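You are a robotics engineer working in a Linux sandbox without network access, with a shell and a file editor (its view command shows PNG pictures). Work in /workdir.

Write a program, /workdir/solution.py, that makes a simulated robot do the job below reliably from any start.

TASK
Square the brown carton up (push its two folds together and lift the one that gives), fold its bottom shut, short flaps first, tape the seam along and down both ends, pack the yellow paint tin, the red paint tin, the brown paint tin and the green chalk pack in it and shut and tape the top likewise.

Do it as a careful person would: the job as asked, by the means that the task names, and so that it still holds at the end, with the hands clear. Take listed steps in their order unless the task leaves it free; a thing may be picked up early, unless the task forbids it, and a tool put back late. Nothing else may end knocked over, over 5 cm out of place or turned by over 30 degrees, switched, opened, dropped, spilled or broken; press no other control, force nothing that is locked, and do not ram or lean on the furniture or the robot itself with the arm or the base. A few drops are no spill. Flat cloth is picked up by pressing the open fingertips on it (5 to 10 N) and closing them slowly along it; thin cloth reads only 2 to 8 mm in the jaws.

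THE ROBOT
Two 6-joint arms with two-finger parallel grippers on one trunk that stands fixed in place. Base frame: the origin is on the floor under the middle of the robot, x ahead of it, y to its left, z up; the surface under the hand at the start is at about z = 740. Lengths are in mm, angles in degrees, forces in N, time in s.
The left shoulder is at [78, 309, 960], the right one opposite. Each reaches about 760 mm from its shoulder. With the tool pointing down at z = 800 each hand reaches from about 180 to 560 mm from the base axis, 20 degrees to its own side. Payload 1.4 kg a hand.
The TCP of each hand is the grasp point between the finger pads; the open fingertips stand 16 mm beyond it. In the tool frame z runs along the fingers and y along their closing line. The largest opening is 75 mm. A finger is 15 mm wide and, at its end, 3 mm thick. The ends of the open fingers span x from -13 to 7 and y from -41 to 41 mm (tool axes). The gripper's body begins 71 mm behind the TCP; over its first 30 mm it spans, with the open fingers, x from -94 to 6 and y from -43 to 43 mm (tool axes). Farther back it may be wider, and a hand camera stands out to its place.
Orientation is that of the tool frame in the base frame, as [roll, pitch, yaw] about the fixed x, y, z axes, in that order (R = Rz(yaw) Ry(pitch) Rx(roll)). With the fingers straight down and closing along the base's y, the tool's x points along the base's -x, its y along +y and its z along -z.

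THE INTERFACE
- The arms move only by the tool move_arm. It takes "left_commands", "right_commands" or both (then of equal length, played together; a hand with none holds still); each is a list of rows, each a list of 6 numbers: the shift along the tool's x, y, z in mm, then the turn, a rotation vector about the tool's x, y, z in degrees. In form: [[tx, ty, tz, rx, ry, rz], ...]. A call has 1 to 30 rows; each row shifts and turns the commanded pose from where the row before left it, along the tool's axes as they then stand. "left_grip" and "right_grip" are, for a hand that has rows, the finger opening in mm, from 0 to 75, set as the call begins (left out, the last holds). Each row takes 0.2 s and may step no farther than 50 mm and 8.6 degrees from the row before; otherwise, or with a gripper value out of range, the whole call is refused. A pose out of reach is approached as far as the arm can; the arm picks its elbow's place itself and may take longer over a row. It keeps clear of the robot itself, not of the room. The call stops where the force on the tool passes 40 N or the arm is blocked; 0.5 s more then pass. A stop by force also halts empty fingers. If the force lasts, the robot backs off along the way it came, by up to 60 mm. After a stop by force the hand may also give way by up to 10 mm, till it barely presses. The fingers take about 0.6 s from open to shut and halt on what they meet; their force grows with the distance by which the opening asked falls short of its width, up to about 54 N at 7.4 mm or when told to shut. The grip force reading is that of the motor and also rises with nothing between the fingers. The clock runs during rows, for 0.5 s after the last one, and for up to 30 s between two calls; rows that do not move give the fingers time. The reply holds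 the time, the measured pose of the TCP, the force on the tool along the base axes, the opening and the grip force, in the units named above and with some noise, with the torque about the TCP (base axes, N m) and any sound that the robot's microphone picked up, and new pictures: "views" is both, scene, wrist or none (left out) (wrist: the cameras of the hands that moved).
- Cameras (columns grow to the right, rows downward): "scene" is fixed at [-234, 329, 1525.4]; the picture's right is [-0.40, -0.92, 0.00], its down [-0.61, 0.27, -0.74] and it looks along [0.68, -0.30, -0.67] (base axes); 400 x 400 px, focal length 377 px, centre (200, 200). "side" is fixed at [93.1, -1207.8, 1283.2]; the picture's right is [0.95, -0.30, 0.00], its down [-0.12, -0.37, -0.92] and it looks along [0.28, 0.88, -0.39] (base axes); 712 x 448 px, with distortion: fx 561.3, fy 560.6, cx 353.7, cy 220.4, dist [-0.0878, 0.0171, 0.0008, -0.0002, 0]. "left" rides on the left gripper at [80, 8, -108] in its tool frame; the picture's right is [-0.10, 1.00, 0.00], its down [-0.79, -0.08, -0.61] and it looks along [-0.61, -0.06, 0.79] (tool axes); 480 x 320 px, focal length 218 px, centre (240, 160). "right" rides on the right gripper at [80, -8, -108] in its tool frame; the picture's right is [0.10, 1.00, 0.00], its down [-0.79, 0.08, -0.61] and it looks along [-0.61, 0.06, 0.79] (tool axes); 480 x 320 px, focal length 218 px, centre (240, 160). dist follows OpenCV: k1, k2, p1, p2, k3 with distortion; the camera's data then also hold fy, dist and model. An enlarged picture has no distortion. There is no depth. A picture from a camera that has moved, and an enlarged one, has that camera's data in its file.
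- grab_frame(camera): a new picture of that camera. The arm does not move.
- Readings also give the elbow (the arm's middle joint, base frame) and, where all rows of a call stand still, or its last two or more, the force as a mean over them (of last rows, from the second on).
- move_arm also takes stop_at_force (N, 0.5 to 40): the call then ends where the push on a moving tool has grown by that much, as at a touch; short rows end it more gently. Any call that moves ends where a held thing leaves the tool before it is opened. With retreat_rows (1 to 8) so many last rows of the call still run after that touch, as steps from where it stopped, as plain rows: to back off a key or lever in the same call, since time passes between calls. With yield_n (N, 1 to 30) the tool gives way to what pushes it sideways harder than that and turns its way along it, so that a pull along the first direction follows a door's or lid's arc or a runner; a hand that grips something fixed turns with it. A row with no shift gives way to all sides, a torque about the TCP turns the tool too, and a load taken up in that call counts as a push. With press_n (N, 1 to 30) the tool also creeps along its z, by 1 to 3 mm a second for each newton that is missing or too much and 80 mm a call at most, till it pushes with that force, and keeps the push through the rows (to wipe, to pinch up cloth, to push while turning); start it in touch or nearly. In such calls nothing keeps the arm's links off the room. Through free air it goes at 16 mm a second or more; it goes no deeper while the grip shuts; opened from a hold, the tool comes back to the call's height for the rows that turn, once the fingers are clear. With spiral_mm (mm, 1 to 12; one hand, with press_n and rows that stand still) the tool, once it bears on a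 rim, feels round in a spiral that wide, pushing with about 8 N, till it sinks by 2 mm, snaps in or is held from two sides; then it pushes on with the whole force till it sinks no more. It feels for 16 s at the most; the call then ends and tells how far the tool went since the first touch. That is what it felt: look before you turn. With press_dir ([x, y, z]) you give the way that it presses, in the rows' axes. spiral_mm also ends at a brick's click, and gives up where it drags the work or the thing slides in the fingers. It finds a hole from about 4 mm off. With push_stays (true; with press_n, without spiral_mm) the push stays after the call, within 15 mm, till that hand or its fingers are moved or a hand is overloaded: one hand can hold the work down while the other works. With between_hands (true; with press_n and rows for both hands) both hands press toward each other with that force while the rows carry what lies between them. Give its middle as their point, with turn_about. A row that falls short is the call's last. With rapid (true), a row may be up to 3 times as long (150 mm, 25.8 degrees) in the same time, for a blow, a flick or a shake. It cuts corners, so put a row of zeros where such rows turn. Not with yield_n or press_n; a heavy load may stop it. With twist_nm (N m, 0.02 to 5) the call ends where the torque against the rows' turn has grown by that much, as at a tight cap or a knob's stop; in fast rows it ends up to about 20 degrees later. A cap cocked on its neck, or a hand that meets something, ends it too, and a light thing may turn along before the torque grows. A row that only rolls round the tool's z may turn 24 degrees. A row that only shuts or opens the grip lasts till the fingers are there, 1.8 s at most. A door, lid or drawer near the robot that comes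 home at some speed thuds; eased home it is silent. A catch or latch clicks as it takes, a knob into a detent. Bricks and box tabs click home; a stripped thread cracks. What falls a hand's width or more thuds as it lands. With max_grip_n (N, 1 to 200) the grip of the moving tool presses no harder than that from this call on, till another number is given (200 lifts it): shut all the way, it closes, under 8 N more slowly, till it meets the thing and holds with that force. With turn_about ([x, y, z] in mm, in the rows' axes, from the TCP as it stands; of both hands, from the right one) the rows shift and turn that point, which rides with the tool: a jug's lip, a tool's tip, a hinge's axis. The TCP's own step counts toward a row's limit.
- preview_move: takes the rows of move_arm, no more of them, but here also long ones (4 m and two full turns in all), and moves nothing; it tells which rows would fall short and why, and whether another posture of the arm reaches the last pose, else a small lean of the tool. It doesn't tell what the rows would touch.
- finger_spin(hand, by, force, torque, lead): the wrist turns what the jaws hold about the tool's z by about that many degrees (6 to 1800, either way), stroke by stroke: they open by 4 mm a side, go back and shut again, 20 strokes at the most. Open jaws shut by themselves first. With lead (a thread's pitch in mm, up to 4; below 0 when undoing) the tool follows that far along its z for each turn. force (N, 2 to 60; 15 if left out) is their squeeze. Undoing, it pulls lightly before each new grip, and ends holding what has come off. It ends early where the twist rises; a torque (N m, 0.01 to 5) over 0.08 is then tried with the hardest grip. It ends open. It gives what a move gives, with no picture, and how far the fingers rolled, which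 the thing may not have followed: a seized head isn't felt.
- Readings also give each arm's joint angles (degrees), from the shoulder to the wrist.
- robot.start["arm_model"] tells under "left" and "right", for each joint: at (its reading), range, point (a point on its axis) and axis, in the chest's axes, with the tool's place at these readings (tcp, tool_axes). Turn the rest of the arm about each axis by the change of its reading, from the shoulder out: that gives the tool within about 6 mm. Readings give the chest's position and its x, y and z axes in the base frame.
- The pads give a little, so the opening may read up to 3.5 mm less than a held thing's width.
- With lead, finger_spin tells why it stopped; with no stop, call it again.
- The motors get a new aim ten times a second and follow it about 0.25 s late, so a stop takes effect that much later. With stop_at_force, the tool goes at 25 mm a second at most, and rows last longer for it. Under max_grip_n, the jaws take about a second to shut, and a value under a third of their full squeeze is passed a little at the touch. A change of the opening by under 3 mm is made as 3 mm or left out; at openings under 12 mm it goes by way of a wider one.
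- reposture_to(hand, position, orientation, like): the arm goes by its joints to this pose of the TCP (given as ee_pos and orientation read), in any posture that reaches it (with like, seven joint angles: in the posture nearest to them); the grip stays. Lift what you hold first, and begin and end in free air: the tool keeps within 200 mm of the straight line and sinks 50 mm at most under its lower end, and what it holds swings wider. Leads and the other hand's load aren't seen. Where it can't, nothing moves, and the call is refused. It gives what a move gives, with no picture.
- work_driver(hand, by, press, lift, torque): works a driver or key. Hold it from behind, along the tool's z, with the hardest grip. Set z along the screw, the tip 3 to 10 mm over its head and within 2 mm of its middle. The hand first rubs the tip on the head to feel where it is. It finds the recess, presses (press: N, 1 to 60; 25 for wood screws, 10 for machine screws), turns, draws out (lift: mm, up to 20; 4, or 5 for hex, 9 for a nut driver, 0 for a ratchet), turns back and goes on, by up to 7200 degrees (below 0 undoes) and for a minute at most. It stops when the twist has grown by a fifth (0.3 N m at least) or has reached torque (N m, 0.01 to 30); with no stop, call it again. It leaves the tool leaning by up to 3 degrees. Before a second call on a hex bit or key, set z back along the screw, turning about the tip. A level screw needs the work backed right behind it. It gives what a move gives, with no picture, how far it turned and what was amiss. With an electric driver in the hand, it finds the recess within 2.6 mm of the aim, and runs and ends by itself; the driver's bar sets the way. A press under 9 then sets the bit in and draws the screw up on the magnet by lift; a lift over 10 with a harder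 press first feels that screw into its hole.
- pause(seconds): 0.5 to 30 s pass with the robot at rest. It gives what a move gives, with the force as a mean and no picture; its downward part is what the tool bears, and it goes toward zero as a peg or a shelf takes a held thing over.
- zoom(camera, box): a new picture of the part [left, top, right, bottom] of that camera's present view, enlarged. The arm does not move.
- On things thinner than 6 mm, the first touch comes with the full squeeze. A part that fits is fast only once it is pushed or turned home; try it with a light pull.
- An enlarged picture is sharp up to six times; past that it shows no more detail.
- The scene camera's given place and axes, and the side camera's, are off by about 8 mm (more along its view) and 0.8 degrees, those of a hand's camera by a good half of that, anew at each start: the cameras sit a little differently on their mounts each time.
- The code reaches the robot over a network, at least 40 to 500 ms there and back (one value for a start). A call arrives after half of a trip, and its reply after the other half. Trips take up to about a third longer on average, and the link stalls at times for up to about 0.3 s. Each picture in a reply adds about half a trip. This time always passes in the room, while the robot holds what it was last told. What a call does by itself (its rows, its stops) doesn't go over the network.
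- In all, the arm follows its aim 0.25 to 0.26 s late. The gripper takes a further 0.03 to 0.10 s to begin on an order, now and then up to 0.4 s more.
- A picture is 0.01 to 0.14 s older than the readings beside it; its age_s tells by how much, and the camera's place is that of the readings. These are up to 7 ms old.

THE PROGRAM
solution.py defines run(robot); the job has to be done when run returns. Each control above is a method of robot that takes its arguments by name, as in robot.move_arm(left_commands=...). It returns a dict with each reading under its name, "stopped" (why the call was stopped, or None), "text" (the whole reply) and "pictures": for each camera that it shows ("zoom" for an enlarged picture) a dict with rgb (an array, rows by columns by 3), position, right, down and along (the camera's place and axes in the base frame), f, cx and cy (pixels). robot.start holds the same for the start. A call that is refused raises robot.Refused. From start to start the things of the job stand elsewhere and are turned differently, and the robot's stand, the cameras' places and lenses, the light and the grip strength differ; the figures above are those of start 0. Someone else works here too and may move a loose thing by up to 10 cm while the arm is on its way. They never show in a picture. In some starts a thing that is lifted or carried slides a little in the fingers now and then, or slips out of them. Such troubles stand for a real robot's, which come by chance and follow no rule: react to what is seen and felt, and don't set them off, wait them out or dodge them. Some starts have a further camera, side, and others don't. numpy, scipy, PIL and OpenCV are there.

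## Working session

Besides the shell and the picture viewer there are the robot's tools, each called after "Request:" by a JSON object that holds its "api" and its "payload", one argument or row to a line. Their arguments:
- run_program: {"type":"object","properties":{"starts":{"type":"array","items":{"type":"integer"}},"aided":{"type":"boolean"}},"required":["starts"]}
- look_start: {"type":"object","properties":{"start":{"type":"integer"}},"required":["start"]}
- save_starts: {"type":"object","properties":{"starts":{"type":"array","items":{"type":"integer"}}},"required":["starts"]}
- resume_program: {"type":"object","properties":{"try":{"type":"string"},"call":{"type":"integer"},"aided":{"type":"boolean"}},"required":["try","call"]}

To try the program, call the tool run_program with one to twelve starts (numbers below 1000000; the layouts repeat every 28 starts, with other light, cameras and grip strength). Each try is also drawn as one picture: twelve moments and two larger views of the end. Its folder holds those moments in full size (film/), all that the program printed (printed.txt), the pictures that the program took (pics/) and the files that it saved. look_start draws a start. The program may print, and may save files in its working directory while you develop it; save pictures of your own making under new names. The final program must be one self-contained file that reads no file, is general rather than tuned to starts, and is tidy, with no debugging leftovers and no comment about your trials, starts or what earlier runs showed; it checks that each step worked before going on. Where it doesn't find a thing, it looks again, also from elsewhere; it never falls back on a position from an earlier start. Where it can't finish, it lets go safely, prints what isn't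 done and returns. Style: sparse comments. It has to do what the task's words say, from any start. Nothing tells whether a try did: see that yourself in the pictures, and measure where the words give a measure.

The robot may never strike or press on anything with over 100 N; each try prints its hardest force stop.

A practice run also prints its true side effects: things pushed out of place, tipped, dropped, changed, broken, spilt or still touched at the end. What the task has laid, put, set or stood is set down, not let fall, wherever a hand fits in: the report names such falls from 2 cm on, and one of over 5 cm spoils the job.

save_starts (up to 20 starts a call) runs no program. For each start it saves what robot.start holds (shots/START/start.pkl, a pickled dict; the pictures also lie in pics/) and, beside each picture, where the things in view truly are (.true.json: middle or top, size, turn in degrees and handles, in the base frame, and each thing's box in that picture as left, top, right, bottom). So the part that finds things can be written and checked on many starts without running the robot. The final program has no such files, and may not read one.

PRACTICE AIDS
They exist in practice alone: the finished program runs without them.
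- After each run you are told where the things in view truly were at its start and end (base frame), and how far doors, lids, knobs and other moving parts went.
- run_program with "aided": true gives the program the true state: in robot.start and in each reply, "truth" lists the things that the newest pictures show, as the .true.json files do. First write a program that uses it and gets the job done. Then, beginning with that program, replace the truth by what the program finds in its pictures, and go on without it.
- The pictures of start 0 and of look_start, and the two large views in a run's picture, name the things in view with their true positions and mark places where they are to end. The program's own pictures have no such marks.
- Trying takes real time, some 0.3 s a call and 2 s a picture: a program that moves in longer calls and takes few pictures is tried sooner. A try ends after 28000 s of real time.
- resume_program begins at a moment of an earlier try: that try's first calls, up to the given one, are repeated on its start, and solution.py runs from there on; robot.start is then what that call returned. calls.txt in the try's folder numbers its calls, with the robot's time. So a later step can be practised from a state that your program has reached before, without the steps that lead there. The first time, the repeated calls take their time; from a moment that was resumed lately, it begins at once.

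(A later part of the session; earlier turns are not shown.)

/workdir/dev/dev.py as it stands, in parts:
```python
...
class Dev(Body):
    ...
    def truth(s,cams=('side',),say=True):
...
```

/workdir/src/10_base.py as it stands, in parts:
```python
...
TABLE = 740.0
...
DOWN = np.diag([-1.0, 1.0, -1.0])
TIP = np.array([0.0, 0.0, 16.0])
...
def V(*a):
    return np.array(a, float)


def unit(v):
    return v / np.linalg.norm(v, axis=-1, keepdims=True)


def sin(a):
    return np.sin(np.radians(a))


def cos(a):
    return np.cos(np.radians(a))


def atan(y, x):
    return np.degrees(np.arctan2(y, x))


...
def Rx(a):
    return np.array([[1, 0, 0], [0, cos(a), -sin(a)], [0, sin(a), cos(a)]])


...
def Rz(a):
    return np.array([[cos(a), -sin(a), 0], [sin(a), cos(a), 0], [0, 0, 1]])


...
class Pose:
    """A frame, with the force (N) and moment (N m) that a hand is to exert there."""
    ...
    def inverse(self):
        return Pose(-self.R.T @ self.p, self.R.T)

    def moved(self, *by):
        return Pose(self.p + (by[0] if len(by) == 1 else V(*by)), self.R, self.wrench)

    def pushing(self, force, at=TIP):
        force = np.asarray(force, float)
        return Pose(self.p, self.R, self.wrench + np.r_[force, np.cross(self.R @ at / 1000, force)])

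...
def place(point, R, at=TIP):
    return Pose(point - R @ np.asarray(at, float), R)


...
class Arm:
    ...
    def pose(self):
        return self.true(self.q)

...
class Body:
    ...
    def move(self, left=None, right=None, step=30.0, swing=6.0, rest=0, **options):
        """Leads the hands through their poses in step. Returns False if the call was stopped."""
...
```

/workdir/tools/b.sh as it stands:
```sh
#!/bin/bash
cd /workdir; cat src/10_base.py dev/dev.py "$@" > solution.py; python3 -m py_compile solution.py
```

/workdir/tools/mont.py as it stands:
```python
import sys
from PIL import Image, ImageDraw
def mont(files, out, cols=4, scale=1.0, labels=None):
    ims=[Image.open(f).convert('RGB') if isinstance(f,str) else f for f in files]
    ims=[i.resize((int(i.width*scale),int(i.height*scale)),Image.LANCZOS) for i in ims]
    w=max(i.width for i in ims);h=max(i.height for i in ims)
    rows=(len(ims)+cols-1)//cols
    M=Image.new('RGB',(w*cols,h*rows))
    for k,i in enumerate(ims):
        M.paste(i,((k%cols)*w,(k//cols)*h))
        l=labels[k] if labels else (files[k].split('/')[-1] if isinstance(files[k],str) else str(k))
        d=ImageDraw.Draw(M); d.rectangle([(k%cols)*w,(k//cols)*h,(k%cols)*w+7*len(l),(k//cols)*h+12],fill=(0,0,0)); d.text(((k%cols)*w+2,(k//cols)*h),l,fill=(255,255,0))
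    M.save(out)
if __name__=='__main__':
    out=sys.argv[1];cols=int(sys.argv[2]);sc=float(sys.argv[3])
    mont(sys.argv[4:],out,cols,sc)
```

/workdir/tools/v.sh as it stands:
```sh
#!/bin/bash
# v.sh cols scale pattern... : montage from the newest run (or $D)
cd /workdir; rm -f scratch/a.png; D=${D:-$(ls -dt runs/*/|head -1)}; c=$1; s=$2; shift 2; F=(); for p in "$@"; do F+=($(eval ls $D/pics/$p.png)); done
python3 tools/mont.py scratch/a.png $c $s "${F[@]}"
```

```bash
cd /workdir; D=$(ls -dt runs/*/|head -1); head -22 $D/printed.txt; tools/v.sh 3 0.6 '0{0[1-9],[1-9][0-9]}_{zoom,side}' 2>/dev/null
```

```text
  1 l p [415.2  78.1 847.2] err [-4.8  3.6 -6.1] rot [ 1.6  0.4 -0.2] F [-8.2  3.6  1.1] w 0.0
  1 r p [ 419.4 -316.7  858. ] err [-0.6 -2.2 -2.2] rot [-0.3 -0.1 -0.4] F [-4.2  2.6  0.4] w 29.9
  2 l p [416.   65.1 758.1] err [-4.   3.6 -5.2] rot [ 1.2  0.1 -0.2] F [-0.4  1.5  3.2] w 0.0
  2 r p [ 421.  -306.4  771.8] err [ 1.   0.1 -0.5] rot [-0.4 -0.2  0.2] F [-0.5 -1.   2.8] w 29.9
  3 l p [416.   65.  757.5] err [-4.   3.5  5.2] rot [ 1.1  0.2 -0.2] F [-1.7  2.5  7.3] w 0.0
  3 r p [ 420.6 -305.2  757.2] err [ 0.6  1.3 -3. ] rot [-0.4 -0.1  0.2] F [ 0.5 -1.4  3.9] w 29.9
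STOP stopped in row 4 (left hand): the force on the tool passed its limit at 40 N (the readings are from after the stop); the commanded pose is now the measured one
  4 l p [422.1  52.9 761.4] err [0. 0. 0.] rot [0. 0. 0.] F [3.4 0.5 0. ] w 0.0
  4 r p [ 418.3 -297.1  757.9] err [0. 0. 0.] rot [0. 0. 0.] F [-0.3 -1.   0.8] w 29.9
  6 l p [420.6  43.9 762.8] err [ 0.6 -6.6 10.6] rot [-1.2 -0.2 -0.4] F [ 1.1 19.1  6.7] w 0.0
  6 r p [ 418.4 -286.6  759.6] err [-1.6  7.9 -0.6] rot [1.2 0.8 0. ] F [  4.4 -21.7   0.3] w 31.3
  8 l p [420.5  43.9 762.5] err [ 0.5 -6.6 10.3] rot [-1.2 -0.2 -0.4] F [-2.9 20.8  7.1] w 0.0
  8 r p [ 416.6 -288.5  772.7] err [-3.4  4.2 -4.7] rot [-0.7  1.2  0.4] F [ -0.1 -16.2  -2.4] w 31.1
  T 9 brown[421, -63, 745]y-90t2 insid[376, -60, 817]y-90t th=2
  10 l p [420.7  44.5 762.3] err [ 0.7 -6.  10.1] rot [-1.1 -0.2 -0.4] F [-4.4 19.7  6.7] w 0.0
  10 r p [ 416.3 -289.2  785. ] err [-3.7 -1.2 -9.5] rot [-2.8  1.4  0.7] F [  0.4 -15.7  -2.3] w 31.1
  T 11 brown[420, -63, 749]y-91t4 insid[376, -57, 820]y-91t th=2
  12 l p [422.5  40.9 760.8] err [ 2.5 -9.6  8.5] rot [-1.8 -0.7 -0.4] F [ 0.9 10.5  4.2] w 0.0
  12 r p [ 418.1 -265.7  828.2] err [-1.9 12.4  5. ] rot [ 3.6  1.4 -0.8] F [-1.  -9.   0.2] w 30.6
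  T 13 brown[422, -66, 769]y-91t16 insid[377, -46, 838]y-91t th=2
STOP stopped in row 7 (right hand): the held thing left the tool; the commanded pose is now the measured one
  14 l p [424.9  41.6 758.1] err [0. 0. 0.] rot [0. 0. 0.] F [-0.3  0.2  0.4] w 0.0
```

View /workdir/scratch/a.png

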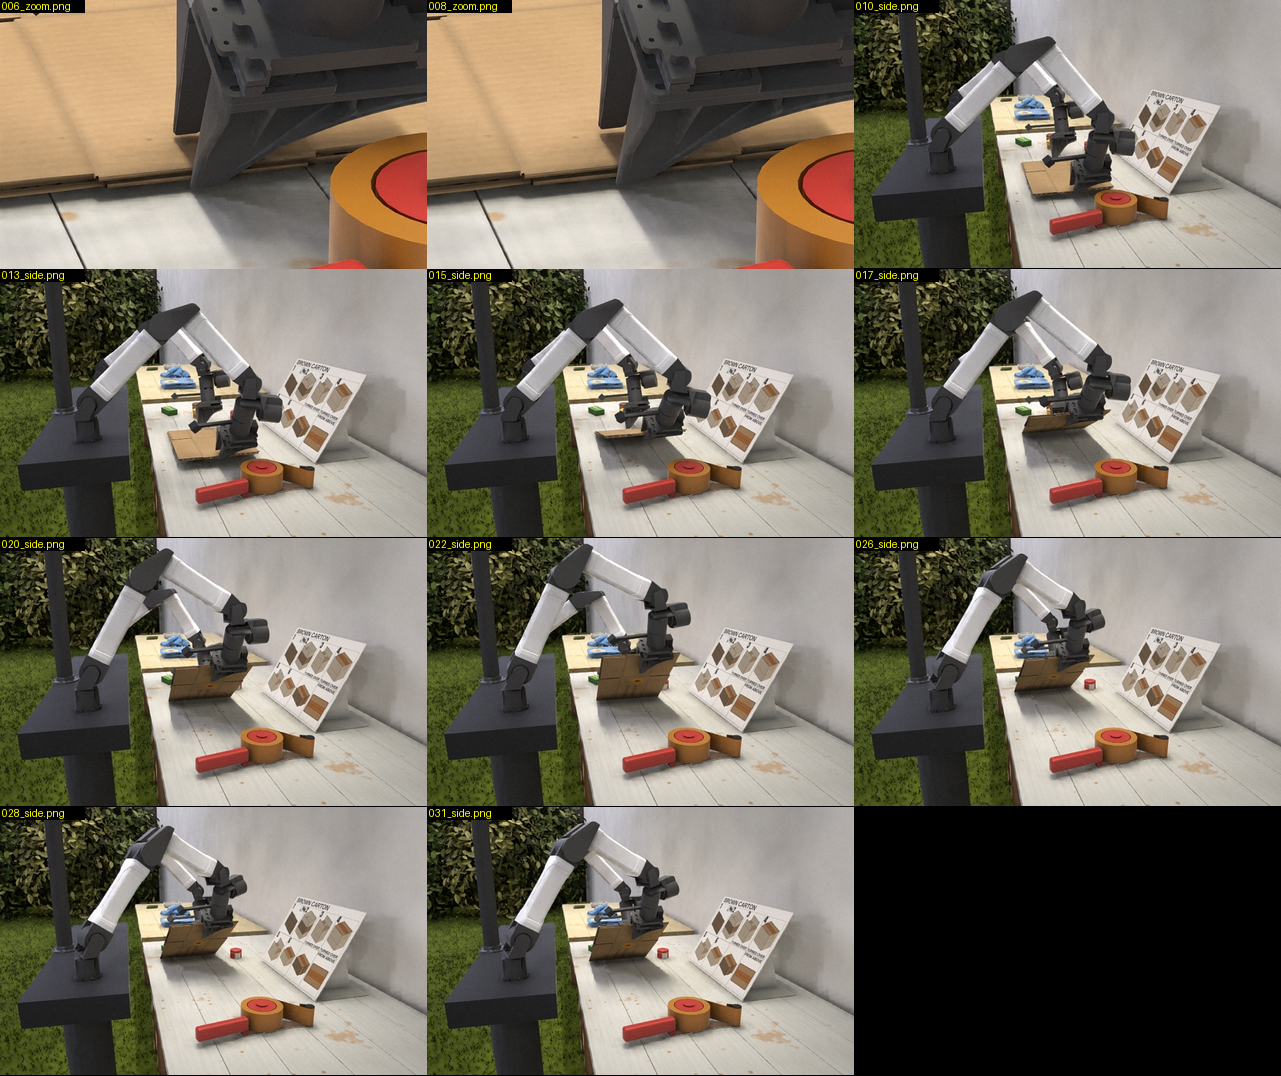

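```bash
cd /workdir; cat > dev/f2.py <<'E'
def run(robot):
    b=Dev(robot)
    C=Pose((420,-60,TABLE),Rz(-90)); U=C.R
    def L(u,z,F,lean=20,N=3): return place(C(u,0,z),Rx(-lean)@DOWN,(0,0,16)).pushing(U@V(F,0,-N))
    def Rr(th,F,N=0,out=0):
        fold=V(101+140*cos(th)+out,0,140*sin(th)); d=unit(fold+V(100,0,0))
        return place(C(fold),Rz(-90)@DOWN,(6,0,16)).pushing(U@(-F*d-V(0,0,N)))
    def R2(th,F,N=0,out=0):
        fold=V(103+140*cos(th)+out,0,140*sin(th)+5); d=unit(fold+V(100,0,0)); at=V(-30,0,-15)
        return place(C(fold),Rx(np.interp(th,[50,100,140],[15,0,0]))@Rz(90)@DOWN,at).pushing(U@(-F*d-V(0,0,N)),at)
    b.move(L(-110,100,0,N=0),Rr(0,0,out=12).moved(0,0,100),left_grip=0,right_grip=60,say=1)
    b.move(L(-110,15,0,N=0),Rr(0,0,out=12).moved(0,0,15),say=1)
    b.move(L(-110,2,0),Rr(0,0,N=1,out=12),step=6,say=1)
    C=C.moved(U@V(-7,0,0))
    b.move(L(-103,2,0),Rr(0,3,N=1),step=6,say=1)
    b.move(L(-103,2,20),Rr(0,20,N=1),say=1)
    force=lambda th: np.interp(th,[0,12,25,40,60,100,115,140],[20,20,14,9,6,5,2,0])
    down=lambda th: np.interp(th,[95,115,140],[0,8,6])
    cur=0
    for th in (8,16,40,85):
        ths=np.linspace(cur,th,int((th-cur)/4)+2)[1:]; cur=th
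        b.move([L(-103,2,force(t),np.interp(t,[30,110],[20,50])) for t in ths],[Rr(t,force(t)) for t in ths],step=12,tr=1)
    b.move(L(-103,2,0,35),[Rr(t,0,out=(85-t)/3) for t in range(80,24,-5)],step=15,tr=1)
    b.move(right=[Rr(25,0,out=30).moved(0,0,100),place(C(260,0,170),DOWN),R2(45,0,out=45).moved(0,0,50),R2(40,0,out=25)],say=1)
    cur=40
    for th in (60,90,112,128,145):
        ths=np.linspace(cur,th,int((th-cur)/4)+2)[1:]; cur=th
        if th==128: b.move([L(-120,10,0,50,0),L(-200,100,0,40,0),L(-260,200,0,20,0)],tr=1)
        b.move([L(-103,2,min(force(t),5),np.interp(t,[30,110],[35,50])) for t in ths] if th<=112 else None,[R2(t,min(force(t),5),down(t)) for t in ths],step=12,tr=1,say=1)
    b.move(right=[R2(t,0,out=max(0,110-t)) for t in range(140,70,-5)],tr=1)
E
tools/b.sh dev/f2.py
```

```text
(no output)
```

Request:
{"api": "run_program", "payload": {
  "starts": [6],
  "aided": true
}}

```text
start 6: the program ran to its end; ended at 46 s after 31 calls; force stops 0; side effects: none; picture: runs/021_start6/film.png
truly, at the start (base frame, mm): brown carton middle [420.0, -60.0, 742.0], turned -90.0 degrees; yellow paint tin middle [457.0, 199.0, 759.0], turned 2.0 degrees; brown carton inside top [375.0, -60.0, 813.0], turned -90.0 degrees; red paint tin middle [604.0, 130.0, 759.0], turned -175.0 degrees; brown paint tin middle [474.0, 302.0, 759.0], turned -159.0 degrees; green chalk pack middle [342.0, 296.0, 753.0], turned -70.0 degrees; brown carton left bottom flap middle [338.0, -30.0, 748.0], turned to 0.0 degrees (shut 90.0, open 0.0); brown carton front bottom flap middle [334.0, -60.0, 742.0], turned to 0.0 degrees (shut 90.0, open 0.0); brown carton left wall middle [420.0, -30.0, 748.0], turned to 2.0 degrees (shut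 90.0, open 0.0); brown carton back bottom flap middle [334.0, -200.0, 751.0], turned to 0.0 degrees (shut 90.0, open 0.0); brown carton right bottom flap middle [338.0, -230.0, 744.0], turned to -0.0 degrees (shut 90.0, open 0.0); brown carton back wall middle [420.0, -200.0, 751.0], turned to 178.0 degrees (shut 90.0, open 0.0); brown carton left top flap middle [502.0, -30.0, 748.0], turned to 0.0 degrees (shut 90.0, open 0.0); brown carton front top flap middle [506.0, -60.0, 742.0], turned to 0.0 degrees (shut 90.0, open 0.0); brown carton right wall middle [420.0, -230.0, 744.0], turned to 2.0 degrees (shut 90.0, open 0.0); brown carton back top flap middle [506.0, -200.0, 751.0], turned to 0.0 degrees (shut 90.0, open 0.0)
truly, at the end (base frame, mm): brown carton middle [425.0, -64.0, 742.0], turned -91.0 degrees; yellow paint tin middle [457.0, 199.0, 759.0], turned 2.0 degrees; brown carton inside top [380.0, -63.0, 813.0], turned -91.0 degrees; red paint tin middle [604.0, 130.0, 759.0], turned -175.0 degrees; brown paint tin middle [474.0, 302.0, 759.0], turned -159.0 degrees; green chalk pack middle [342.0, 296.0, 753.0], turned -70.0 degrees; brown carton right wall middle [423.0, -234.0, 744.0], turned to 2.0 degrees (shut 90.0, open 0.0); brown carton back wall middle [423.0, -204.0, 751.0], turned to 178.0 degrees (shut 90.0, open 0.0); brown carton right bottom flap middle [340.0, -233.0, 744.0], turned to 0.1 degrees (shut 90.0, open 0.0); brown carton back bottom flap middle [337.0, -203.0, 750.0], turned to 0.4 degrees (shut 90.0, open 0.0); brown carton right top flap middle [505.0, -235.0, 744.0], turned to 0.1 degrees (shut 90.0, open 0.0); brown carton back top flap middle [509.0, -205.0, 750.0], turned to 0.4 degrees (shut 90.0, open 0.0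); red tape gun middle [454.0, -456.0, 769.0], turned 10.0 degrees; brown carton front bottom flap middle [339.0, -63.0, 742.0], turned to 0.0 degrees (shut 90.0, open 0.0); brown carton front top flap middle [511.0, -65.0, 742.0], turned to -0.0 degrees (shut 90.0, open 0.0); brown carton left wall middle [425.0, -34.0, 748.0], turned to 2.0 degrees (shut 90.0, open 0.0)
truly, parts that move: brown carton left bottom flap turns from 90 (shut) to 0 (open) degrees: 0 at the start, 0 to 0.1 on the way, 0.1 at the end; brown carton front bottom flap turns from 90 (shut) to 0 (open) degrees: 0 at the start, 0 to 0 on the way, 0 at the end; brown carton left wall turns from 90 (shut) to 0 (open) degrees: 2 at the start, 2 to 2 on the way, 2 at the end; brown carton back bottom flap turns from 90 (shut) to 0 (open) degrees: 0 at the start, 0 to 0.4 on the way, 0.4 at the end; brown carton right bottom flap turns from 90 (shut) to 0 (open) degrees: -0 at the start, -0 to 0.1 on the way, 0.1 at the end; brown carton back wall turns from 90 (shut) to 0 (open) degrees: 178 at the start, 178 to 178 on the way, 178 at the end; brown carton left top flap turns from 90 (shut) to 0 (open) degrees: 0 at the start, 0 to 0.1 on the way, 0.1 at the end; brown carton front top flap turns from 90 (shut) to 0 (open) degrees: 0 at the start, -0.1 to 0 on the way, -0 at the end
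 2.   0. ] w 59.9
  2 l p [418.1  52.4 770.2] err [-1.9 -3.   0.1] rot [ 0.1  0.1 -0.5] F [ 0.5 -0.5  1.7] w 0.0
  2 r p [ 420.  -322.3  769.5] err [-0.  -3.3 -1.5] rot [-0.5  0.1 -0.4] F [ 0.  -0.2  2.2] w 59.9
  3 l p [415.5  54.7 758.3] err [-4.5 -0.8  1.3] rot [ 0.4  0.4 -0.4] F [-1.6  2.5  6.3] w 0.0
  3 r p [ 417.1 -322.2  753.7] err [-2.9 -3.2 -2.3] rot [-0.5  0.6 -0.6] F [-0.7  0.2  1.9] w 59.9
  4 l p [415.5  54.7 758.3] err [-4.5 -0.8  1.3] rot [ 0.4  0.5 -0.4] F [-1.2  0.5  5.8] w 0.0
  4 r p [ 416.5 -300.   752.1] err [-3.5  0.  -3.9] rot [0.3 0.8 0.1] F [ 3.6 -5.6 -0.3] w 60.1
  5 l p [413.8  48.3 760.5] err [-6.2 -7.2  3.5] rot [-0.6  0.7 -0.6] F [ 2.6 18.6  4.9] w 0.0
  5 r p [ 414.5 -294.   752.7] err [-5.5  6.  -3.3] rot [1.  1.1 0.5] F [  2.5 -21.1  -0.8] w 59.9
  T 7 brown[419, -56, 748]y-90t3 insid[375, -52, 820]y-90t th=2
  T 9 brown[419, -56, 753]y-90t6 insid[375, -48, 825]y-90t th=2
  T 11 brown[419, -53, 768]y-90t15 insid[375, -34, 838]y-90t th=2
  T 13 brown[422, -33, 784]y-91t24 insid[378, -2, 850]y-91t th=2
  T 15 brown[424, -44, 742]y-90t0 insid[379, -44, 814]y-90t red t[454, -456, 769]y10t0 th=2
  17 r p [ 420.2 -312.7  813.1] err [0.2 0.6 0.4] rot [0.  0.  0.2] F [-0.4 -1.1  2.9] w 59.9
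  18 l p [420.7  53.5 755.7] err [ 0.7 -6.9  1.6] rot [-1.1 -0.6 -0.7] F [0.1 0.6 5. ] w 0.0
  18 r p [ 418.9 -233.   839. ] err [-1.1 19.2 -6.4] rot [3.7 0.7 1.6] F [-0.6 -1.1 -2.2] w 59.9
  T 19 brown[425, -63, 742]y-91t0 insid[380, -63, 813]y-91t th=2
  20 l p [420.5  54.  755.1] err [ 0.5 -7.5  2. ] rot [-0.7 -0.6 -0.7] F [ 0.3 -0.4  3.3] w 0.0
  20 r p [ 420.4 -166.6  862.1] err [ 0.4 18.6 -6.3] rot [3.6 0.5 1.4] F [-3.8 -2.2 -1.2] w 59.9
  T 21 brown[425, -64, 742]y-91t0 insid[380, -63, 813]y-91t th=2
  22 l p [421.1  56.6 753.7] err [ 1.1 -5.6  1.4] rot [-0.7 -1.1 -0.5] F [ 0.  -0.1  4.1] w 0.0
  22 r p [ 409.3 -128.7  839.9] err [-10.7   4.9 -19.9] rot [0.6 3.3 0.6] F [-8.  -5.8  0.8] w 59.9
  T 23 brown[425, -64, 742]y-91t0 insid[380, -63, 813]y-91t th=2
  T 25 brown[425, -64, 742]y-91t0 insid[380, -63, 813]y-91t th=2
  26 r p [ 409.2 -101.4  821.5] err [-10.8  -1.6 -18.9] rot [-0.9  3.1  0.5] F [-4.1 -4.1 -0.1] w 59.9
  T 27 brown[425, -64, 742]y-91t0 insid[380, -63, 813]y-91t th=2
  28 r p [410.2 -76.9 794.6] err [ -9.8  -5.6 -15.7] rot [-1.4  2.7  0.1] F [-3.9 -4.3  0.3] w 59.9
  T 29 brown[425, -64, 742]y-91t0 insid[380, -63, 813]y-91t th=2
  T 31 brown[425, -64, 742]y-91t0 insid[380, -63, 813]y-91t red t[454, -456, 769]y10t0 th=2
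```

```bash
cd /workdir; D=$(ls -dt runs/*/|head -1); head -16 $D/printed.txt; tools/v.sh 4 0.45 '0{0[1-9],[1-9][0-9]}_{zoom,side}' 2>/dev/null
```

```text
  1 l p [416.7  54.8 855.1] err [-3.3 -0.7  0. ] rot [ 0.1  0.2 -0.4] F [-8.9  3.9  1.1] w 0.0
  1 r p [ 419.2 -322.   854.6] err [-0.8 -3.  -1.4] rot [-0.5  0.1 -0.4] F [-4.5  2.   0. ] w 59.9
  2 l p [418.1  52.4 770.2] err [-1.9 -3.   0.1] rot [ 0.1  0.1 -0.5] F [ 0.5 -0.5  1.7] w 0.0
  2 r p [ 420.  -322.3  769.5] err [-0.  -3.3 -1.5] rot [-0.5  0.1 -0.4] F [ 0.  -0.2  2.2] w 59.9
  3 l p [415.5  54.7 758.3] err [-4.5 -0.8  1.3] rot [ 0.4  0.4 -0.4] F [-1.6  2.5  6.3] w 0.0
  3 r p [ 417.1 -322.2  753.7] err [-2.9 -3.2 -2.3] rot [-0.5  0.6 -0.6] F [-0.7  0.2  1.9] w 59.9
  4 l p [415.5  54.7 758.3] err [-4.5 -0.8  1.3] rot [ 0.4  0.5 -0.4] F [-1.2  0.5  5.8] w 0.0
  4 r p [ 416.5 -300.   752.1] err [-3.5  0.  -3.9] rot [0.3 0.8 0.1] F [ 3.6 -5.6 -0.3] w 60.1
  5 l p [413.8  48.3 760.5] err [-6.2 -7.2  3.5] rot [-0.6  0.7 -0.6] F [ 2.6 18.6  4.9] w 0.0
  5 r p [ 414.5 -294.   752.7] err [-5.5  6.  -3.3] rot [1.  1.1 0.5] F [  2.5 -21.1  -0.8] w 59.9
  T 7 brown[419, -56, 748]y-90t3 insid[375, -52, 820]y-90t th=2
  T 9 brown[419, -56, 753]y-90t6 insid[375, -48, 825]y-90t th=2
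  T 11 brown[419, -53, 768]y-90t15 insid[375, -34, 838]y-90t th=2
  T 13 brown[422, -33, 784]y-91t24 insid[378, -2, 850]y-91t th=2
  T 15 brown[424, -44, 742]y-90t0 insid[379, -44, 814]y-90t red t[454, -456, 769]y10t0 th=2
  17 r p [ 420.2 -312.7  813.1] err [0.2 0.6 0.4] rot [0.  0.  0.2] F [-0.4 -1.1  2.9] w 59.9
```

View /workdir/scratch/a.png

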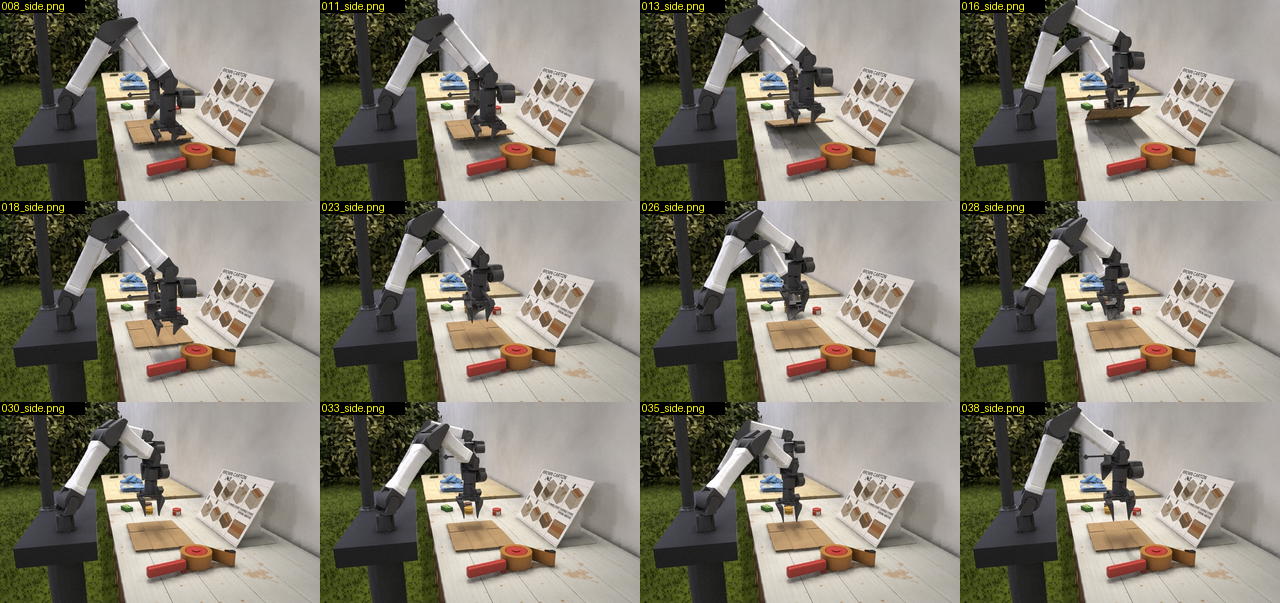

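```bash
cd /workdir; cat > dev/f3.py <<'E'
def run(robot):
    b=Dev(robot)
    C=Pose((420,-60,TABLE),Rz(-90)); U=C.R
    def L(lean,F,u=-103,z=3,N=2): return place(C(u,0,z),Rx(-lean)@DOWN,(0,0,16)).pushing(U@V(F,0,-N))
    def Rr(lean,F,z,out=0,N=0): return place(C(241+out,0,z),Rx(lean)@Rz(-90)@DOWN,(6,0,16)).pushing(U@V(-F,0,-N-F*z/340))
    b.move(L(20,0,-110,100,0),Rr(0,0,100,12),left_grip=0,right_grip=60)
    b.move(L(20,0,-110,15,0),Rr(0,0,15,12))
    b.move(L(20,0,-110),Rr(0,0,2,12,1),step=6)
    C=C.moved(U@V(-7,0,0))
    b.move(L(20,0),Rr(0,3,2,N=1),step=6)
    F=22
    for aR in (0,-5,-10,5):
        out=[]
        for aL in (30,24,18,12,6):
            b.move([L(aL,6),L(aL,F)],[Rr(aR,6,0,N=2),Rr(aR,F,0,N=2)],swing=3)
            z0=b.right.pose(6,0,16)[2]
            b.move(right=[Rr(aR,F,18)]*3,step=6)
            t=b.truth(say=False); Lp,Rp=b.left.pose,b.right.pose
            print('aR',aR,'aL',aL,'th',t['left wall']['now'],'tilt',t['brown carton']['tilt'],t['brown carton']['centre'],'| L',C.inverse()(Lp(TIP)),round(atan(-Lp.R[1,2],-Lp.R[2,2]),1),'R',round(z0-740,1),C.inverse()(Rp(6,0,16)),round(atan(Rp.R[1,2],-Rp.R[2,2]),1),b.right.force[1])
            b.move(right=Rr(aR,F,2),step=8); b.move(L(aL,4),Rr(aR,4,0,N=3))
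E
tools/b.sh dev/f3.py
```

```text
(no output)
```

Request:
{"api": "run_program", "payload": {
  "starts": [6],
  "aided": true
}}

```text
start 6: the program ran to its end; ended at 151 s after 104 calls; force stops 0; side effects: carton right is still touched; carton left is still touched; picture: runs/022_start6/film.png
truly, at the start (base frame, mm): brown carton middle [420.0, -60.0, 742.0], turned -90.0 degrees; yellow paint tin middle [457.0, 199.0, 759.0], turned 2.0 degrees; brown carton inside top [375.0, -60.0, 813.0], turned -90.0 degrees; red paint tin middle [604.0, 130.0, 759.0], turned -175.0 degrees; brown paint tin middle [474.0, 302.0, 759.0], turned -159.0 degrees; green chalk pack middle [342.0, 296.0, 753.0], turned -70.0 degrees; brown carton left bottom flap middle [338.0, -30.0, 748.0], turned to 0.0 degrees (shut 90.0, open 0.0); brown carton front bottom flap middle [334.0, -60.0, 742.0], turned to 0.0 degrees (shut 90.0, open 0.0); brown carton left wall middle [420.0, -30.0, 748.0], turned to 2.0 degrees (shut 90.0, open 0.0); brown carton back bottom flap middle [334.0, -200.0, 751.0], turned to 0.0 degrees (shut 90.0, open 0.0); brown carton right bottom flap middle [338.0, -230.0, 744.0], turned to -0.0 degrees (shut 90.0, open 0.0); brown carton back wall middle [420.0, -200.0, 751.0], turned to 178.0 degrees (shut 90.0, open 0.0); brown carton left top flap middle [502.0, -30.0, 748.0], turned to 0.0 degrees (shut 90.0, open 0.0); brown carton front top flap middle [506.0, -60.0, 742.0], turned to 0.0 degrees (shut 90.0, open 0.0); brown carton right wall middle [420.0, -230.0, 744.0], turned to 2.0 degrees (shut 90.0, open 0.0); brown carton back top flap middle [506.0, -200.0, 751.0], turned to 0.0 degrees (shut 90.0,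 open 0.0)
truly, at the end (base frame, mm): brown carton middle [425.0, -57.0, 744.0], turned -91.0 degrees; yellow paint tin middle [457.0, 199.0, 759.0], turned 2.0 degrees; brown carton inside top [380.0, -58.0, 815.0], turned -91.0 degrees; red paint tin middle [604.0, 130.0, 759.0], turned -175.0 degrees; brown paint tin middle [474.0, 302.0, 759.0], turned -159.0 degrees; green chalk pack middle [342.0, 296.0, 753.0], turned -70.0 degrees; brown carton left wall middle [425.0, -27.0, 751.0], turned to 2.0 degrees (shut 90.0, open 0.0); brown carton right wall middle [423.0, -228.0, 743.0], turned to 2.0 degrees (shut 90.0, open 0.0); brown carton left top flap middle [507.0, -28.0, 751.0], turned to 0.0 degrees (shut 90.0, open 0.0); brown carton back wall middle [423.0, -197.0, 750.0], turned to 178.0 degrees (shut 90.0, open 0.0); brown carton right bottom flap middle [340.0, -226.0, 743.0], turned to 0.1 degrees (shut 90.0, open 0.0); brown carton left bottom flap middle [343.0, -26.0, 751.0], turned to 0.0 degrees (shut 90.0, open 0.0); brown carton right top flap middle [505.0, -228.0, 743.0], turned to 0.2 degrees (shut 90.0, open 0.0); brown carton front top flap middle [511.0, -58.0, 744.0], turned to 0.2 degrees (shut 90.0, open 0.0); brown carton back bottom flap middle [337.0, -196.0, 750.0], turned to 0.0 degrees (shut 90.0, open 0.0); brown carton front bottom flap middle [338.0, -56.0, 744.0], turned to 0.1 degrees (shut 90.0, open 0.0)
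truly, parts that move: brown carton left bottom flap turns from 90 (shut) to 0 (open) degrees: 0 at the start, 0 to 0 on the way, 0 at the end; brown carton front bottom flap turns from 90 (shut) to 0 (open) degrees: 0 at the start, 0 to 0.1 on the way, 0.1 at the end; brown carton left wall turns from 90 (shut) to 0 (open) degrees: 2 at the start, 2 to 7.5 on the way, 2 at the end; brown carton back bottom flap turns from 90 (shut) to 0 (open) degrees: 0 at the start, 0 to 0 on the way, 0 at the end; brown carton right bottom flap turns from 90 (shut) to 0 (open) degrees: -0 at the start, -0 to 0.1 on the way, 0.1 at the end; brown carton back wall turns from 90 (shut) to 0 (open) degrees: 178 at the start, 172.5 to 178 on the way, 178 at the end; brown carton left top flap turns from 90 (shut) to 0 (open) degrees: 0 at the start, 0 to 0 on the way, 0 at the end; brown carton front top flap turns from 90 (shut) to 0 (open) degrees: 0 at the start, 0 to 0.2 on the way, 0.2 at the end
aR 0 aL 30 th 2.0 tilt 2 [420.0, -55.0, 748.0] | L [-97.2  -4.5   6.6] 31.2 R -2.0 [232.6  -3.3  14.6] 1.4 -20.45
aR 0 aL 24 th 2.0 tilt 2 [420.0, -55.0, 749.0] | L [-96.4  -4.8   6.3] 25.6 R -2.9 [232.3  -3.3  14.9] 1.2 -21.0
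aR 0 aL 18 th 2.0 tilt 2 [420.0, -55.0, 748.0] | L [-95.8  -4.4   5.7] 19.5 R -2.4 [232.9  -3.7  15. ] 1.1 -19.81
aR 0 aL 12 th 2.0 tilt 2 [420.0, -55.0, 748.0] | L [-95.1  -4.2   5.7] 13.9 R -2.0 [233.3  -3.7  14.8] 0.9 -19.91
aR 0 aL 6 th 2.0 tilt 2 [421.0, -56.0, 748.0] | L [-94.6  -3.    5.5] 7.6 R -2.5 [233.8  -2.6  14.6] 0.8 -20.63
aR -5 aL 30 th 2.0 tilt 2 [421.0, -54.0, 749.0] | L [-97.5  -2.7   6.6] 30.9 R -2.8 [232.3  -2.9  16.7] -3.3 -20.75
aR -5 aL 24 th 2.0 tilt 2 [422.0, -55.0, 749.0] | L [-96.   -2.9   6.4] 25.5 R -2.8 [233.2  -2.   16.8] -3.6 -19.98
aR -5 aL 18 th 2.0 tilt 2 [421.0, -55.0, 749.0] | L [-95.4  -2.8   5.8] 19.6 R -2.9 [233.2  -3.6  17.5] -4.0 -20.69
aR -5 aL 12 th 2.0 tilt 2 [422.0, -56.0, 748.0] | L [-94.4  -1.9   5.7] 13.8 R -3.0 [234.3  -3.2  15.3] -4.3 -20.57
aR -5 aL 6 th 2.0 tilt 2 [422.0, -57.0, 748.0] | L [-94.1  -1.8   5.4] 7.8 R -2.7 [235.   -4.2  15.8] -4.6 -19.58
aR -10 aL 30 th 2.0 tilt 2 [422.0, -55.0, 750.0] | L [-97.2  -1.6   6.5] 31.3 R -3.1 [233.2  -2.3  16.7] -8.5 -21.05
aR -10 aL 24 th 2.0 tilt 2 [422.0, -55.0, 749.0] | L [-95.9  -2.2   6.1] 25.5 R -3.8 [233.8  -3.   15.6] -9.1 -19.96
aR -10 aL 18 th 2.0 tilt 2 [422.0, -55.0, 749.0] | L [-95.5  -1.9   6. ] 19.7 R -3.9 [233.8  -2.8  15.6] -9.2 -20.7
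aR -10 aL 12 th 2.0 tilt 2 [422.0, -56.0, 749.0] | L [-94.5  -1.    5.6] 13.5 R -3.6 [234.9  -2.6  15.3] -9.4 -20.12
aR -10 aL 6 th 2.0 tilt 2 [423.0, -57.0, 749.0] | L [-94.5  -0.4   5. ] 7.7 R -3.6 [235.3  -2.8  14.3] -9.5 -20.64
aR 5 aL 30 th 2.0 tilt 1 [424.0, -54.0, 748.0] | L [-97.3  -0.1   6.4] 31.0 R -2.0 [232.9  -3.7  14.3] 6.3 -16.46
aR 5 aL 24 th 2.0 tilt 1 [424.0, -55.0, 748.0] | L [-95.9   0.1   6.3] 25.4 R -2.2 [233.6  -5.6  15. ] 6.7 -16.5
aR 5 aL 18 th 2.0 tilt 1 [424.0, -56.0, 748.0] | L [-94.8   0.2   6.1] 19.7 R -1.9 [233.9  -4.6  15.3] 6.6 -18.25
aR 5 aL 12 th 2.0 tilt 2 [424.0, -56.0, 749.0] | L [-94.1   0.4   5.7] 14.0 R -1.8 [234.3  -3.2  15.8] 6.5 -18.83
aR 5 aL 6 th 7.5 tilt 1 [425.0, -57.0, 744.0] | L [-93.7   0.8   5.3] 7.8 R -2.0 [234.8  -3.9  15.8] 6.6 -18.22
```

```bash
cd /workdir; cat > dev/f4.py <<'E'
def run(robot):
    b=Dev(robot)
    C=Pose((420,-60,TABLE),Rz(-90)); U=C.R
    def L(lean,F,u=-103,z=3,N=2): return place(C(u,0,z),Rx(-lean)@DOWN,(0,0,16)).pushing(U@V(F,0,-N))
    def Rr(lean,F,z,out=0,N=0): return place(C(241+out,0,z),Rx(lean)@Rz(-90)@DOWN,(6,0,16)).pushing(U@V(-F,0,-N-F*z/340))
    b.move(L(20,0,-110,100,0),Rr(0,0,100,12),left_grip=0,right_grip=60)
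    b.move(L(20,0,-110,15,0),Rr(0,0,15,12))
    b.move(L(20,0,-110),Rr(0,0,2,12,1),step=6)
    F=21; ci=lambda p: C.inverse()(p)
    for aL,NL in ((20,8),(8,8)):
      for aR in (0,6):
        for zR in (0,2,4,6):
            b.move([L(aL,0,-112,10,0),L(aL,0,-106,3,NL)],[Rr(aR,0,10,10),Rr(aR,0,0,10,4)],step=8,swing=4)
            zt=ci(b.right.pose(6,0,16))[2]; zl=ci(b.left.pose(TIP))[2]
            b.move(right=[Rr(aR,0,zt+zR,10),Rr(aR,3,zt+zR,-3)],step=6)
            z0=ci(b.right.pose(6,0,16))[2]
            b.move(L(aL,F,-106,3,NL),Rr(aR,F,zt+zR,-3))
            z1=ci(b.right.pose(6,0,16))[2]; t=b.truth(say=False); c0=t['brown carton']['centre'][2],t['right wall']['centre'][2],t['left wall']['now']
            b.move(right=[Rr(aR,F,zt+zR+16,-3)]*3,step=6)
            t=b.truth(say=False); Lp,Rp=b.left.pose,b.right.pose
            print(f'aL {aL} aR {aR} zR {zR}: table L {zl:.1f} R {zt:.1f} touch {z0-zt:.1f} sq {z1-zt:.1f}',c0,'th',t['left wall']['now'],'tilt',t['brown carton']['tilt'],t['brown carton']['centre'][2],'L',ci(Lp(TIP))[::2],'R',ci(Rp(6,0,16))[::2])
            b.move(right=Rr(aR,F,zt+zR,-3),step=8); b.move([L(aL,0,-106,3,NL),L(aL,0,-112,6,0)],[Rr(aR,0,zt+zR,0),Rr(aR,0,zt+zR,10)])
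            t=b.truth(say=False)['brown carton']; C=Pose((*t['centre'][:2],TABLE),Rz(t['yaw'])); U=C.R
E
tools/b.sh dev/f4.py
```

```text
(no output)
```

Request:
{"api": "run_program", "payload": {
  "starts": [6],
  "aided": true
}}

```text
start 6: the program ran to its end; ended at 182 s after 147 calls; force stops 0; side effects: none; picture: runs/023_start6/film.png
truly, at the start (base frame, mm): brown carton middle [420.0, -60.0, 742.0], turned -90.0 degrees; yellow paint tin middle [457.0, 199.0, 759.0], turned 2.0 degrees; brown carton inside top [375.0, -60.0, 813.0], turned -90.0 degrees; red paint tin middle [604.0, 130.0, 759.0], turned -175.0 degrees; brown paint tin middle [474.0, 302.0, 759.0], turned -159.0 degrees; green chalk pack middle [342.0, 296.0, 753.0], turned -70.0 degrees; brown carton left bottom flap middle [338.0, -30.0, 748.0], turned to 0.0 degrees (shut 90.0, open 0.0); brown carton front bottom flap middle [334.0, -60.0, 742.0], turned to 0.0 degrees (shut 90.0, open 0.0); brown carton left wall middle [420.0, -30.0, 748.0], turned to 2.0 degrees (shut 90.0, open 0.0); brown carton back bottom flap middle [334.0, -200.0, 751.0], turned to 0.0 degrees (shut 90.0, open 0.0); brown carton right bottom flap middle [338.0, -230.0, 744.0], turned to -0.0 degrees (shut 90.0, open 0.0); brown carton back wall middle [420.0, -200.0, 751.0], turned to 178.0 degrees (shut 90.0, open 0.0); brown carton left top flap middle [502.0, -30.0, 748.0], turned to 0.0 degrees (shut 90.0, open 0.0); brown carton front top flap middle [506.0, -60.0, 742.0], turned to 0.0 degrees (shut 90.0, open 0.0); brown carton right wall middle [420.0, -230.0, 744.0], turned to 2.0 degrees (shut 90.0, open 0.0); brown carton back top flap middle [506.0, -200.0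, 751.0], turned to 0.0 degrees (shut 90.0, open 0.0)
truly, at the end (base frame, mm): brown carton middle [402.0, 48.0, 742.0], turned -90.0 degrees; yellow paint tin middle [457.0, 199.0, 759.0], turned 2.0 degrees; brown carton inside top [357.0, 48.0, 813.0], turned -90.0 degrees; red paint tin middle [604.0, 130.0, 759.0], turned -175.0 degrees; brown paint tin middle [474.0, 302.0, 759.0], turned -159.0 degrees; green chalk pack middle [342.0, 296.0, 753.0], turned -70.0 degrees; brown carton left wall middle [402.0, 78.0, 748.0], turned to 2.0 degrees (shut 90.0, open 0.0); brown carton right wall middle [402.0, -122.0, 744.0], turned to 2.0 degrees (shut 90.0, open 0.0); brown carton left top flap middle [484.0, 78.0, 748.0], turned to -0.0 degrees (shut 90.0, open 0.0); brown carton left bottom flap middle [320.0, 78.0, 748.0], turned to 0.0 degrees (shut 90.0, open 0.0); brown carton right bottom flap middle [320.0, -122.0, 744.0], turned to -0.0 degrees (shut 90.0, open 0.0); brown carton back wall middle [402.0, -92.0, 751.0], turned to 178.0 degrees (shut 90.0, open 0.0); brown carton right top flap middle [485.0, -122.0, 744.0], turned to 0.3 degrees (shut 90.0, open 0.0); brown carton front top flap middle [488.0, 48.0, 742.0], turned to 0.3 degrees (shut 90.0, open 0.0); brown carton front bottom flap middle [316.0, 48.0, 742.0], turned to 0.0 degrees (shut 90.0, open 0.0); brown carton back bottom flap middle [316.0, -92.0, 751.0], turned to 0.0 degrees (shut 90.0, open 0.0)
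truly, parts that move: brown carton left bottom flap turns from 90 (shut) to 0 (open) degrees: 0 at the start, 0 to 0 on the way, 0 at the end; brown carton front bottom flap turns from 90 (shut) to 0 (open) degrees: 0 at the start, 0 to 0 on the way, 0 at the end; brown carton left wall turns from 90 (shut) to 0 (open) degrees: 2 at the start, 2 to 7.8 on the way, 2 at the end; brown carton back bottom flap turns from 90 (shut) to 0 (open) degrees: 0 at the start, 0 to 0 on the way, 0 at the end; brown carton right bottom flap turns from 90 (shut) to 0 (open) degrees: -0 at the start, -0 to -0 on the way, -0 at the end; brown carton back wall turns from 90 (shut) to 0 (open) degrees: 178 at the start, 172.2 to 178 on the way, 178 at the end; brown carton left top flap turns from 90 (shut) to 0 (open) degrees: 0 at the start, 0 to 0 on the way, -0 at the end; brown carton front top flap turns from 90 (shut) to 0 (open) degrees: 0 at the start, 0 to 0.4 on the way, 0.3 at the end
aL 20 aR 0 zR 0: table L 2.2 R -4.9 touch 0.9 sq 1.9 (742.0, 744.0, 2.0) th 2.0 tilt 2 746.0 L [-103.7    4.9] R [226.5  10.5]
aL 20 aR 0 zR 2: table L 2.1 R -5.0 touch 1.4 sq 2.1 (742.0, 744.0, 2.0) th 2.0 tilt 2 746.0 L [-107.     5.1] R [223.3  11.7]
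aL 20 aR 0 zR 4: table L 2.1 R -5.0 touch 1.7 sq 2.4 (742.0, 744.0, 2.0) th 2.0 tilt 2 746.0 L [-105.4    4.9] R [224.6  12.4]
aL 20 aR 0 zR 6: table L 1.9 R -5.0 touch 2.8 sq 3.4 (742.0, 744.0, 2.0) th 2.0 tilt 2 746.0 L [-104.7    4.7] R [225.5  13. ]
aL 20 aR 6 zR 0: table L 1.9 R -3.2 touch 1.5 sq 2.5 (742.0, 744.0, 2.0) th 2.0 tilt 2 746.0 L [-106.2    4.6] R [224.2  11.8]
aL 20 aR 6 zR 2: table L 1.8 R -3.0 touch 1.7 sq 2.7 (742.0, 744.0, 2.0) th 2.0 tilt 2 747.0 L [-106.8    4.3] R [223.6  14.9]
aL 20 aR 6 zR 4: table L 1.9 R -3.5 touch 4.4 sq 4.3 (742.0, 744.0, 2.0) th 2.0 tilt 2 746.0 L [-107.5    4.4] R [222.8  15.4]
aL 20 aR 6 zR 6: table L 1.6 R -3.5 touch 6.8 sq 8.0 (742.0, 744.0, 2.0) th 7.8 tilt 0 742.0 L [-107.3    4.1] R [222.7  19.4]
aL 8 aR 0 zR 0: table L 1.5 R -5.0 touch 1.6 sq 2.5 (742.0, 744.0, 2.0) th 2.0 tilt 2 746.0 L [-105.1    3.4] R [225.9  10.9]
aL 8 aR 0 zR 2: table L 1.5 R -4.8 touch 1.4 sq 2.3 (742.0, 744.0, 2.0) th 2.0 tilt 2 746.0 L [-106.3    3.1] R [224.5  11.6]
aL 8 aR 0 zR 4: table L 1.7 R -4.8 touch 2.6 sq 3.6 (742.0, 744.0, 2.0) th 2.0 tilt 2 746.0 L [-105.7    3.4] R [225.3  14.1]
aL 8 aR 0 zR 6: table L 1.5 R -5.0 touch 3.2 sq 4.4 (742.0, 744.0, 2.0) th 2.0 tilt 3 746.0 L [-107.    3.] R [224.1  14.7]
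aL 8 aR 6 zR 0: table L 1.3 R -3.1 touch 1.4 sq 2.6 (742.0, 744.0, 2.0) th 2.0 tilt 2 745.0 L [-107.     2.9] R [224.2  11.8]
aL 8 aR 6 zR 2: table L 1.3 R -3.5 touch 3.0 sq 4.4 (742.0, 744.0, 2.0) th 2.0 tilt 2 746.0 L [-107.7    2.9] R [223.3  15. ]
aL 8 aR 6 zR 4: table L 1.2 R -3.6 touch 4.0 sq 5.3 (742.0, 744.0, 2.0) th 2.0 tilt 2 746.0 L [-106.     2.8] R [225.1  15.8]
aL 8 aR 6 zR 6: table L 1.1 R -3.4 touch 6.6 sq 8.6 (742.0, 744.0, 2.0) th 2.0 tilt 2 746.0 L [-105.5    2.7] R [225.2  19.7]
```

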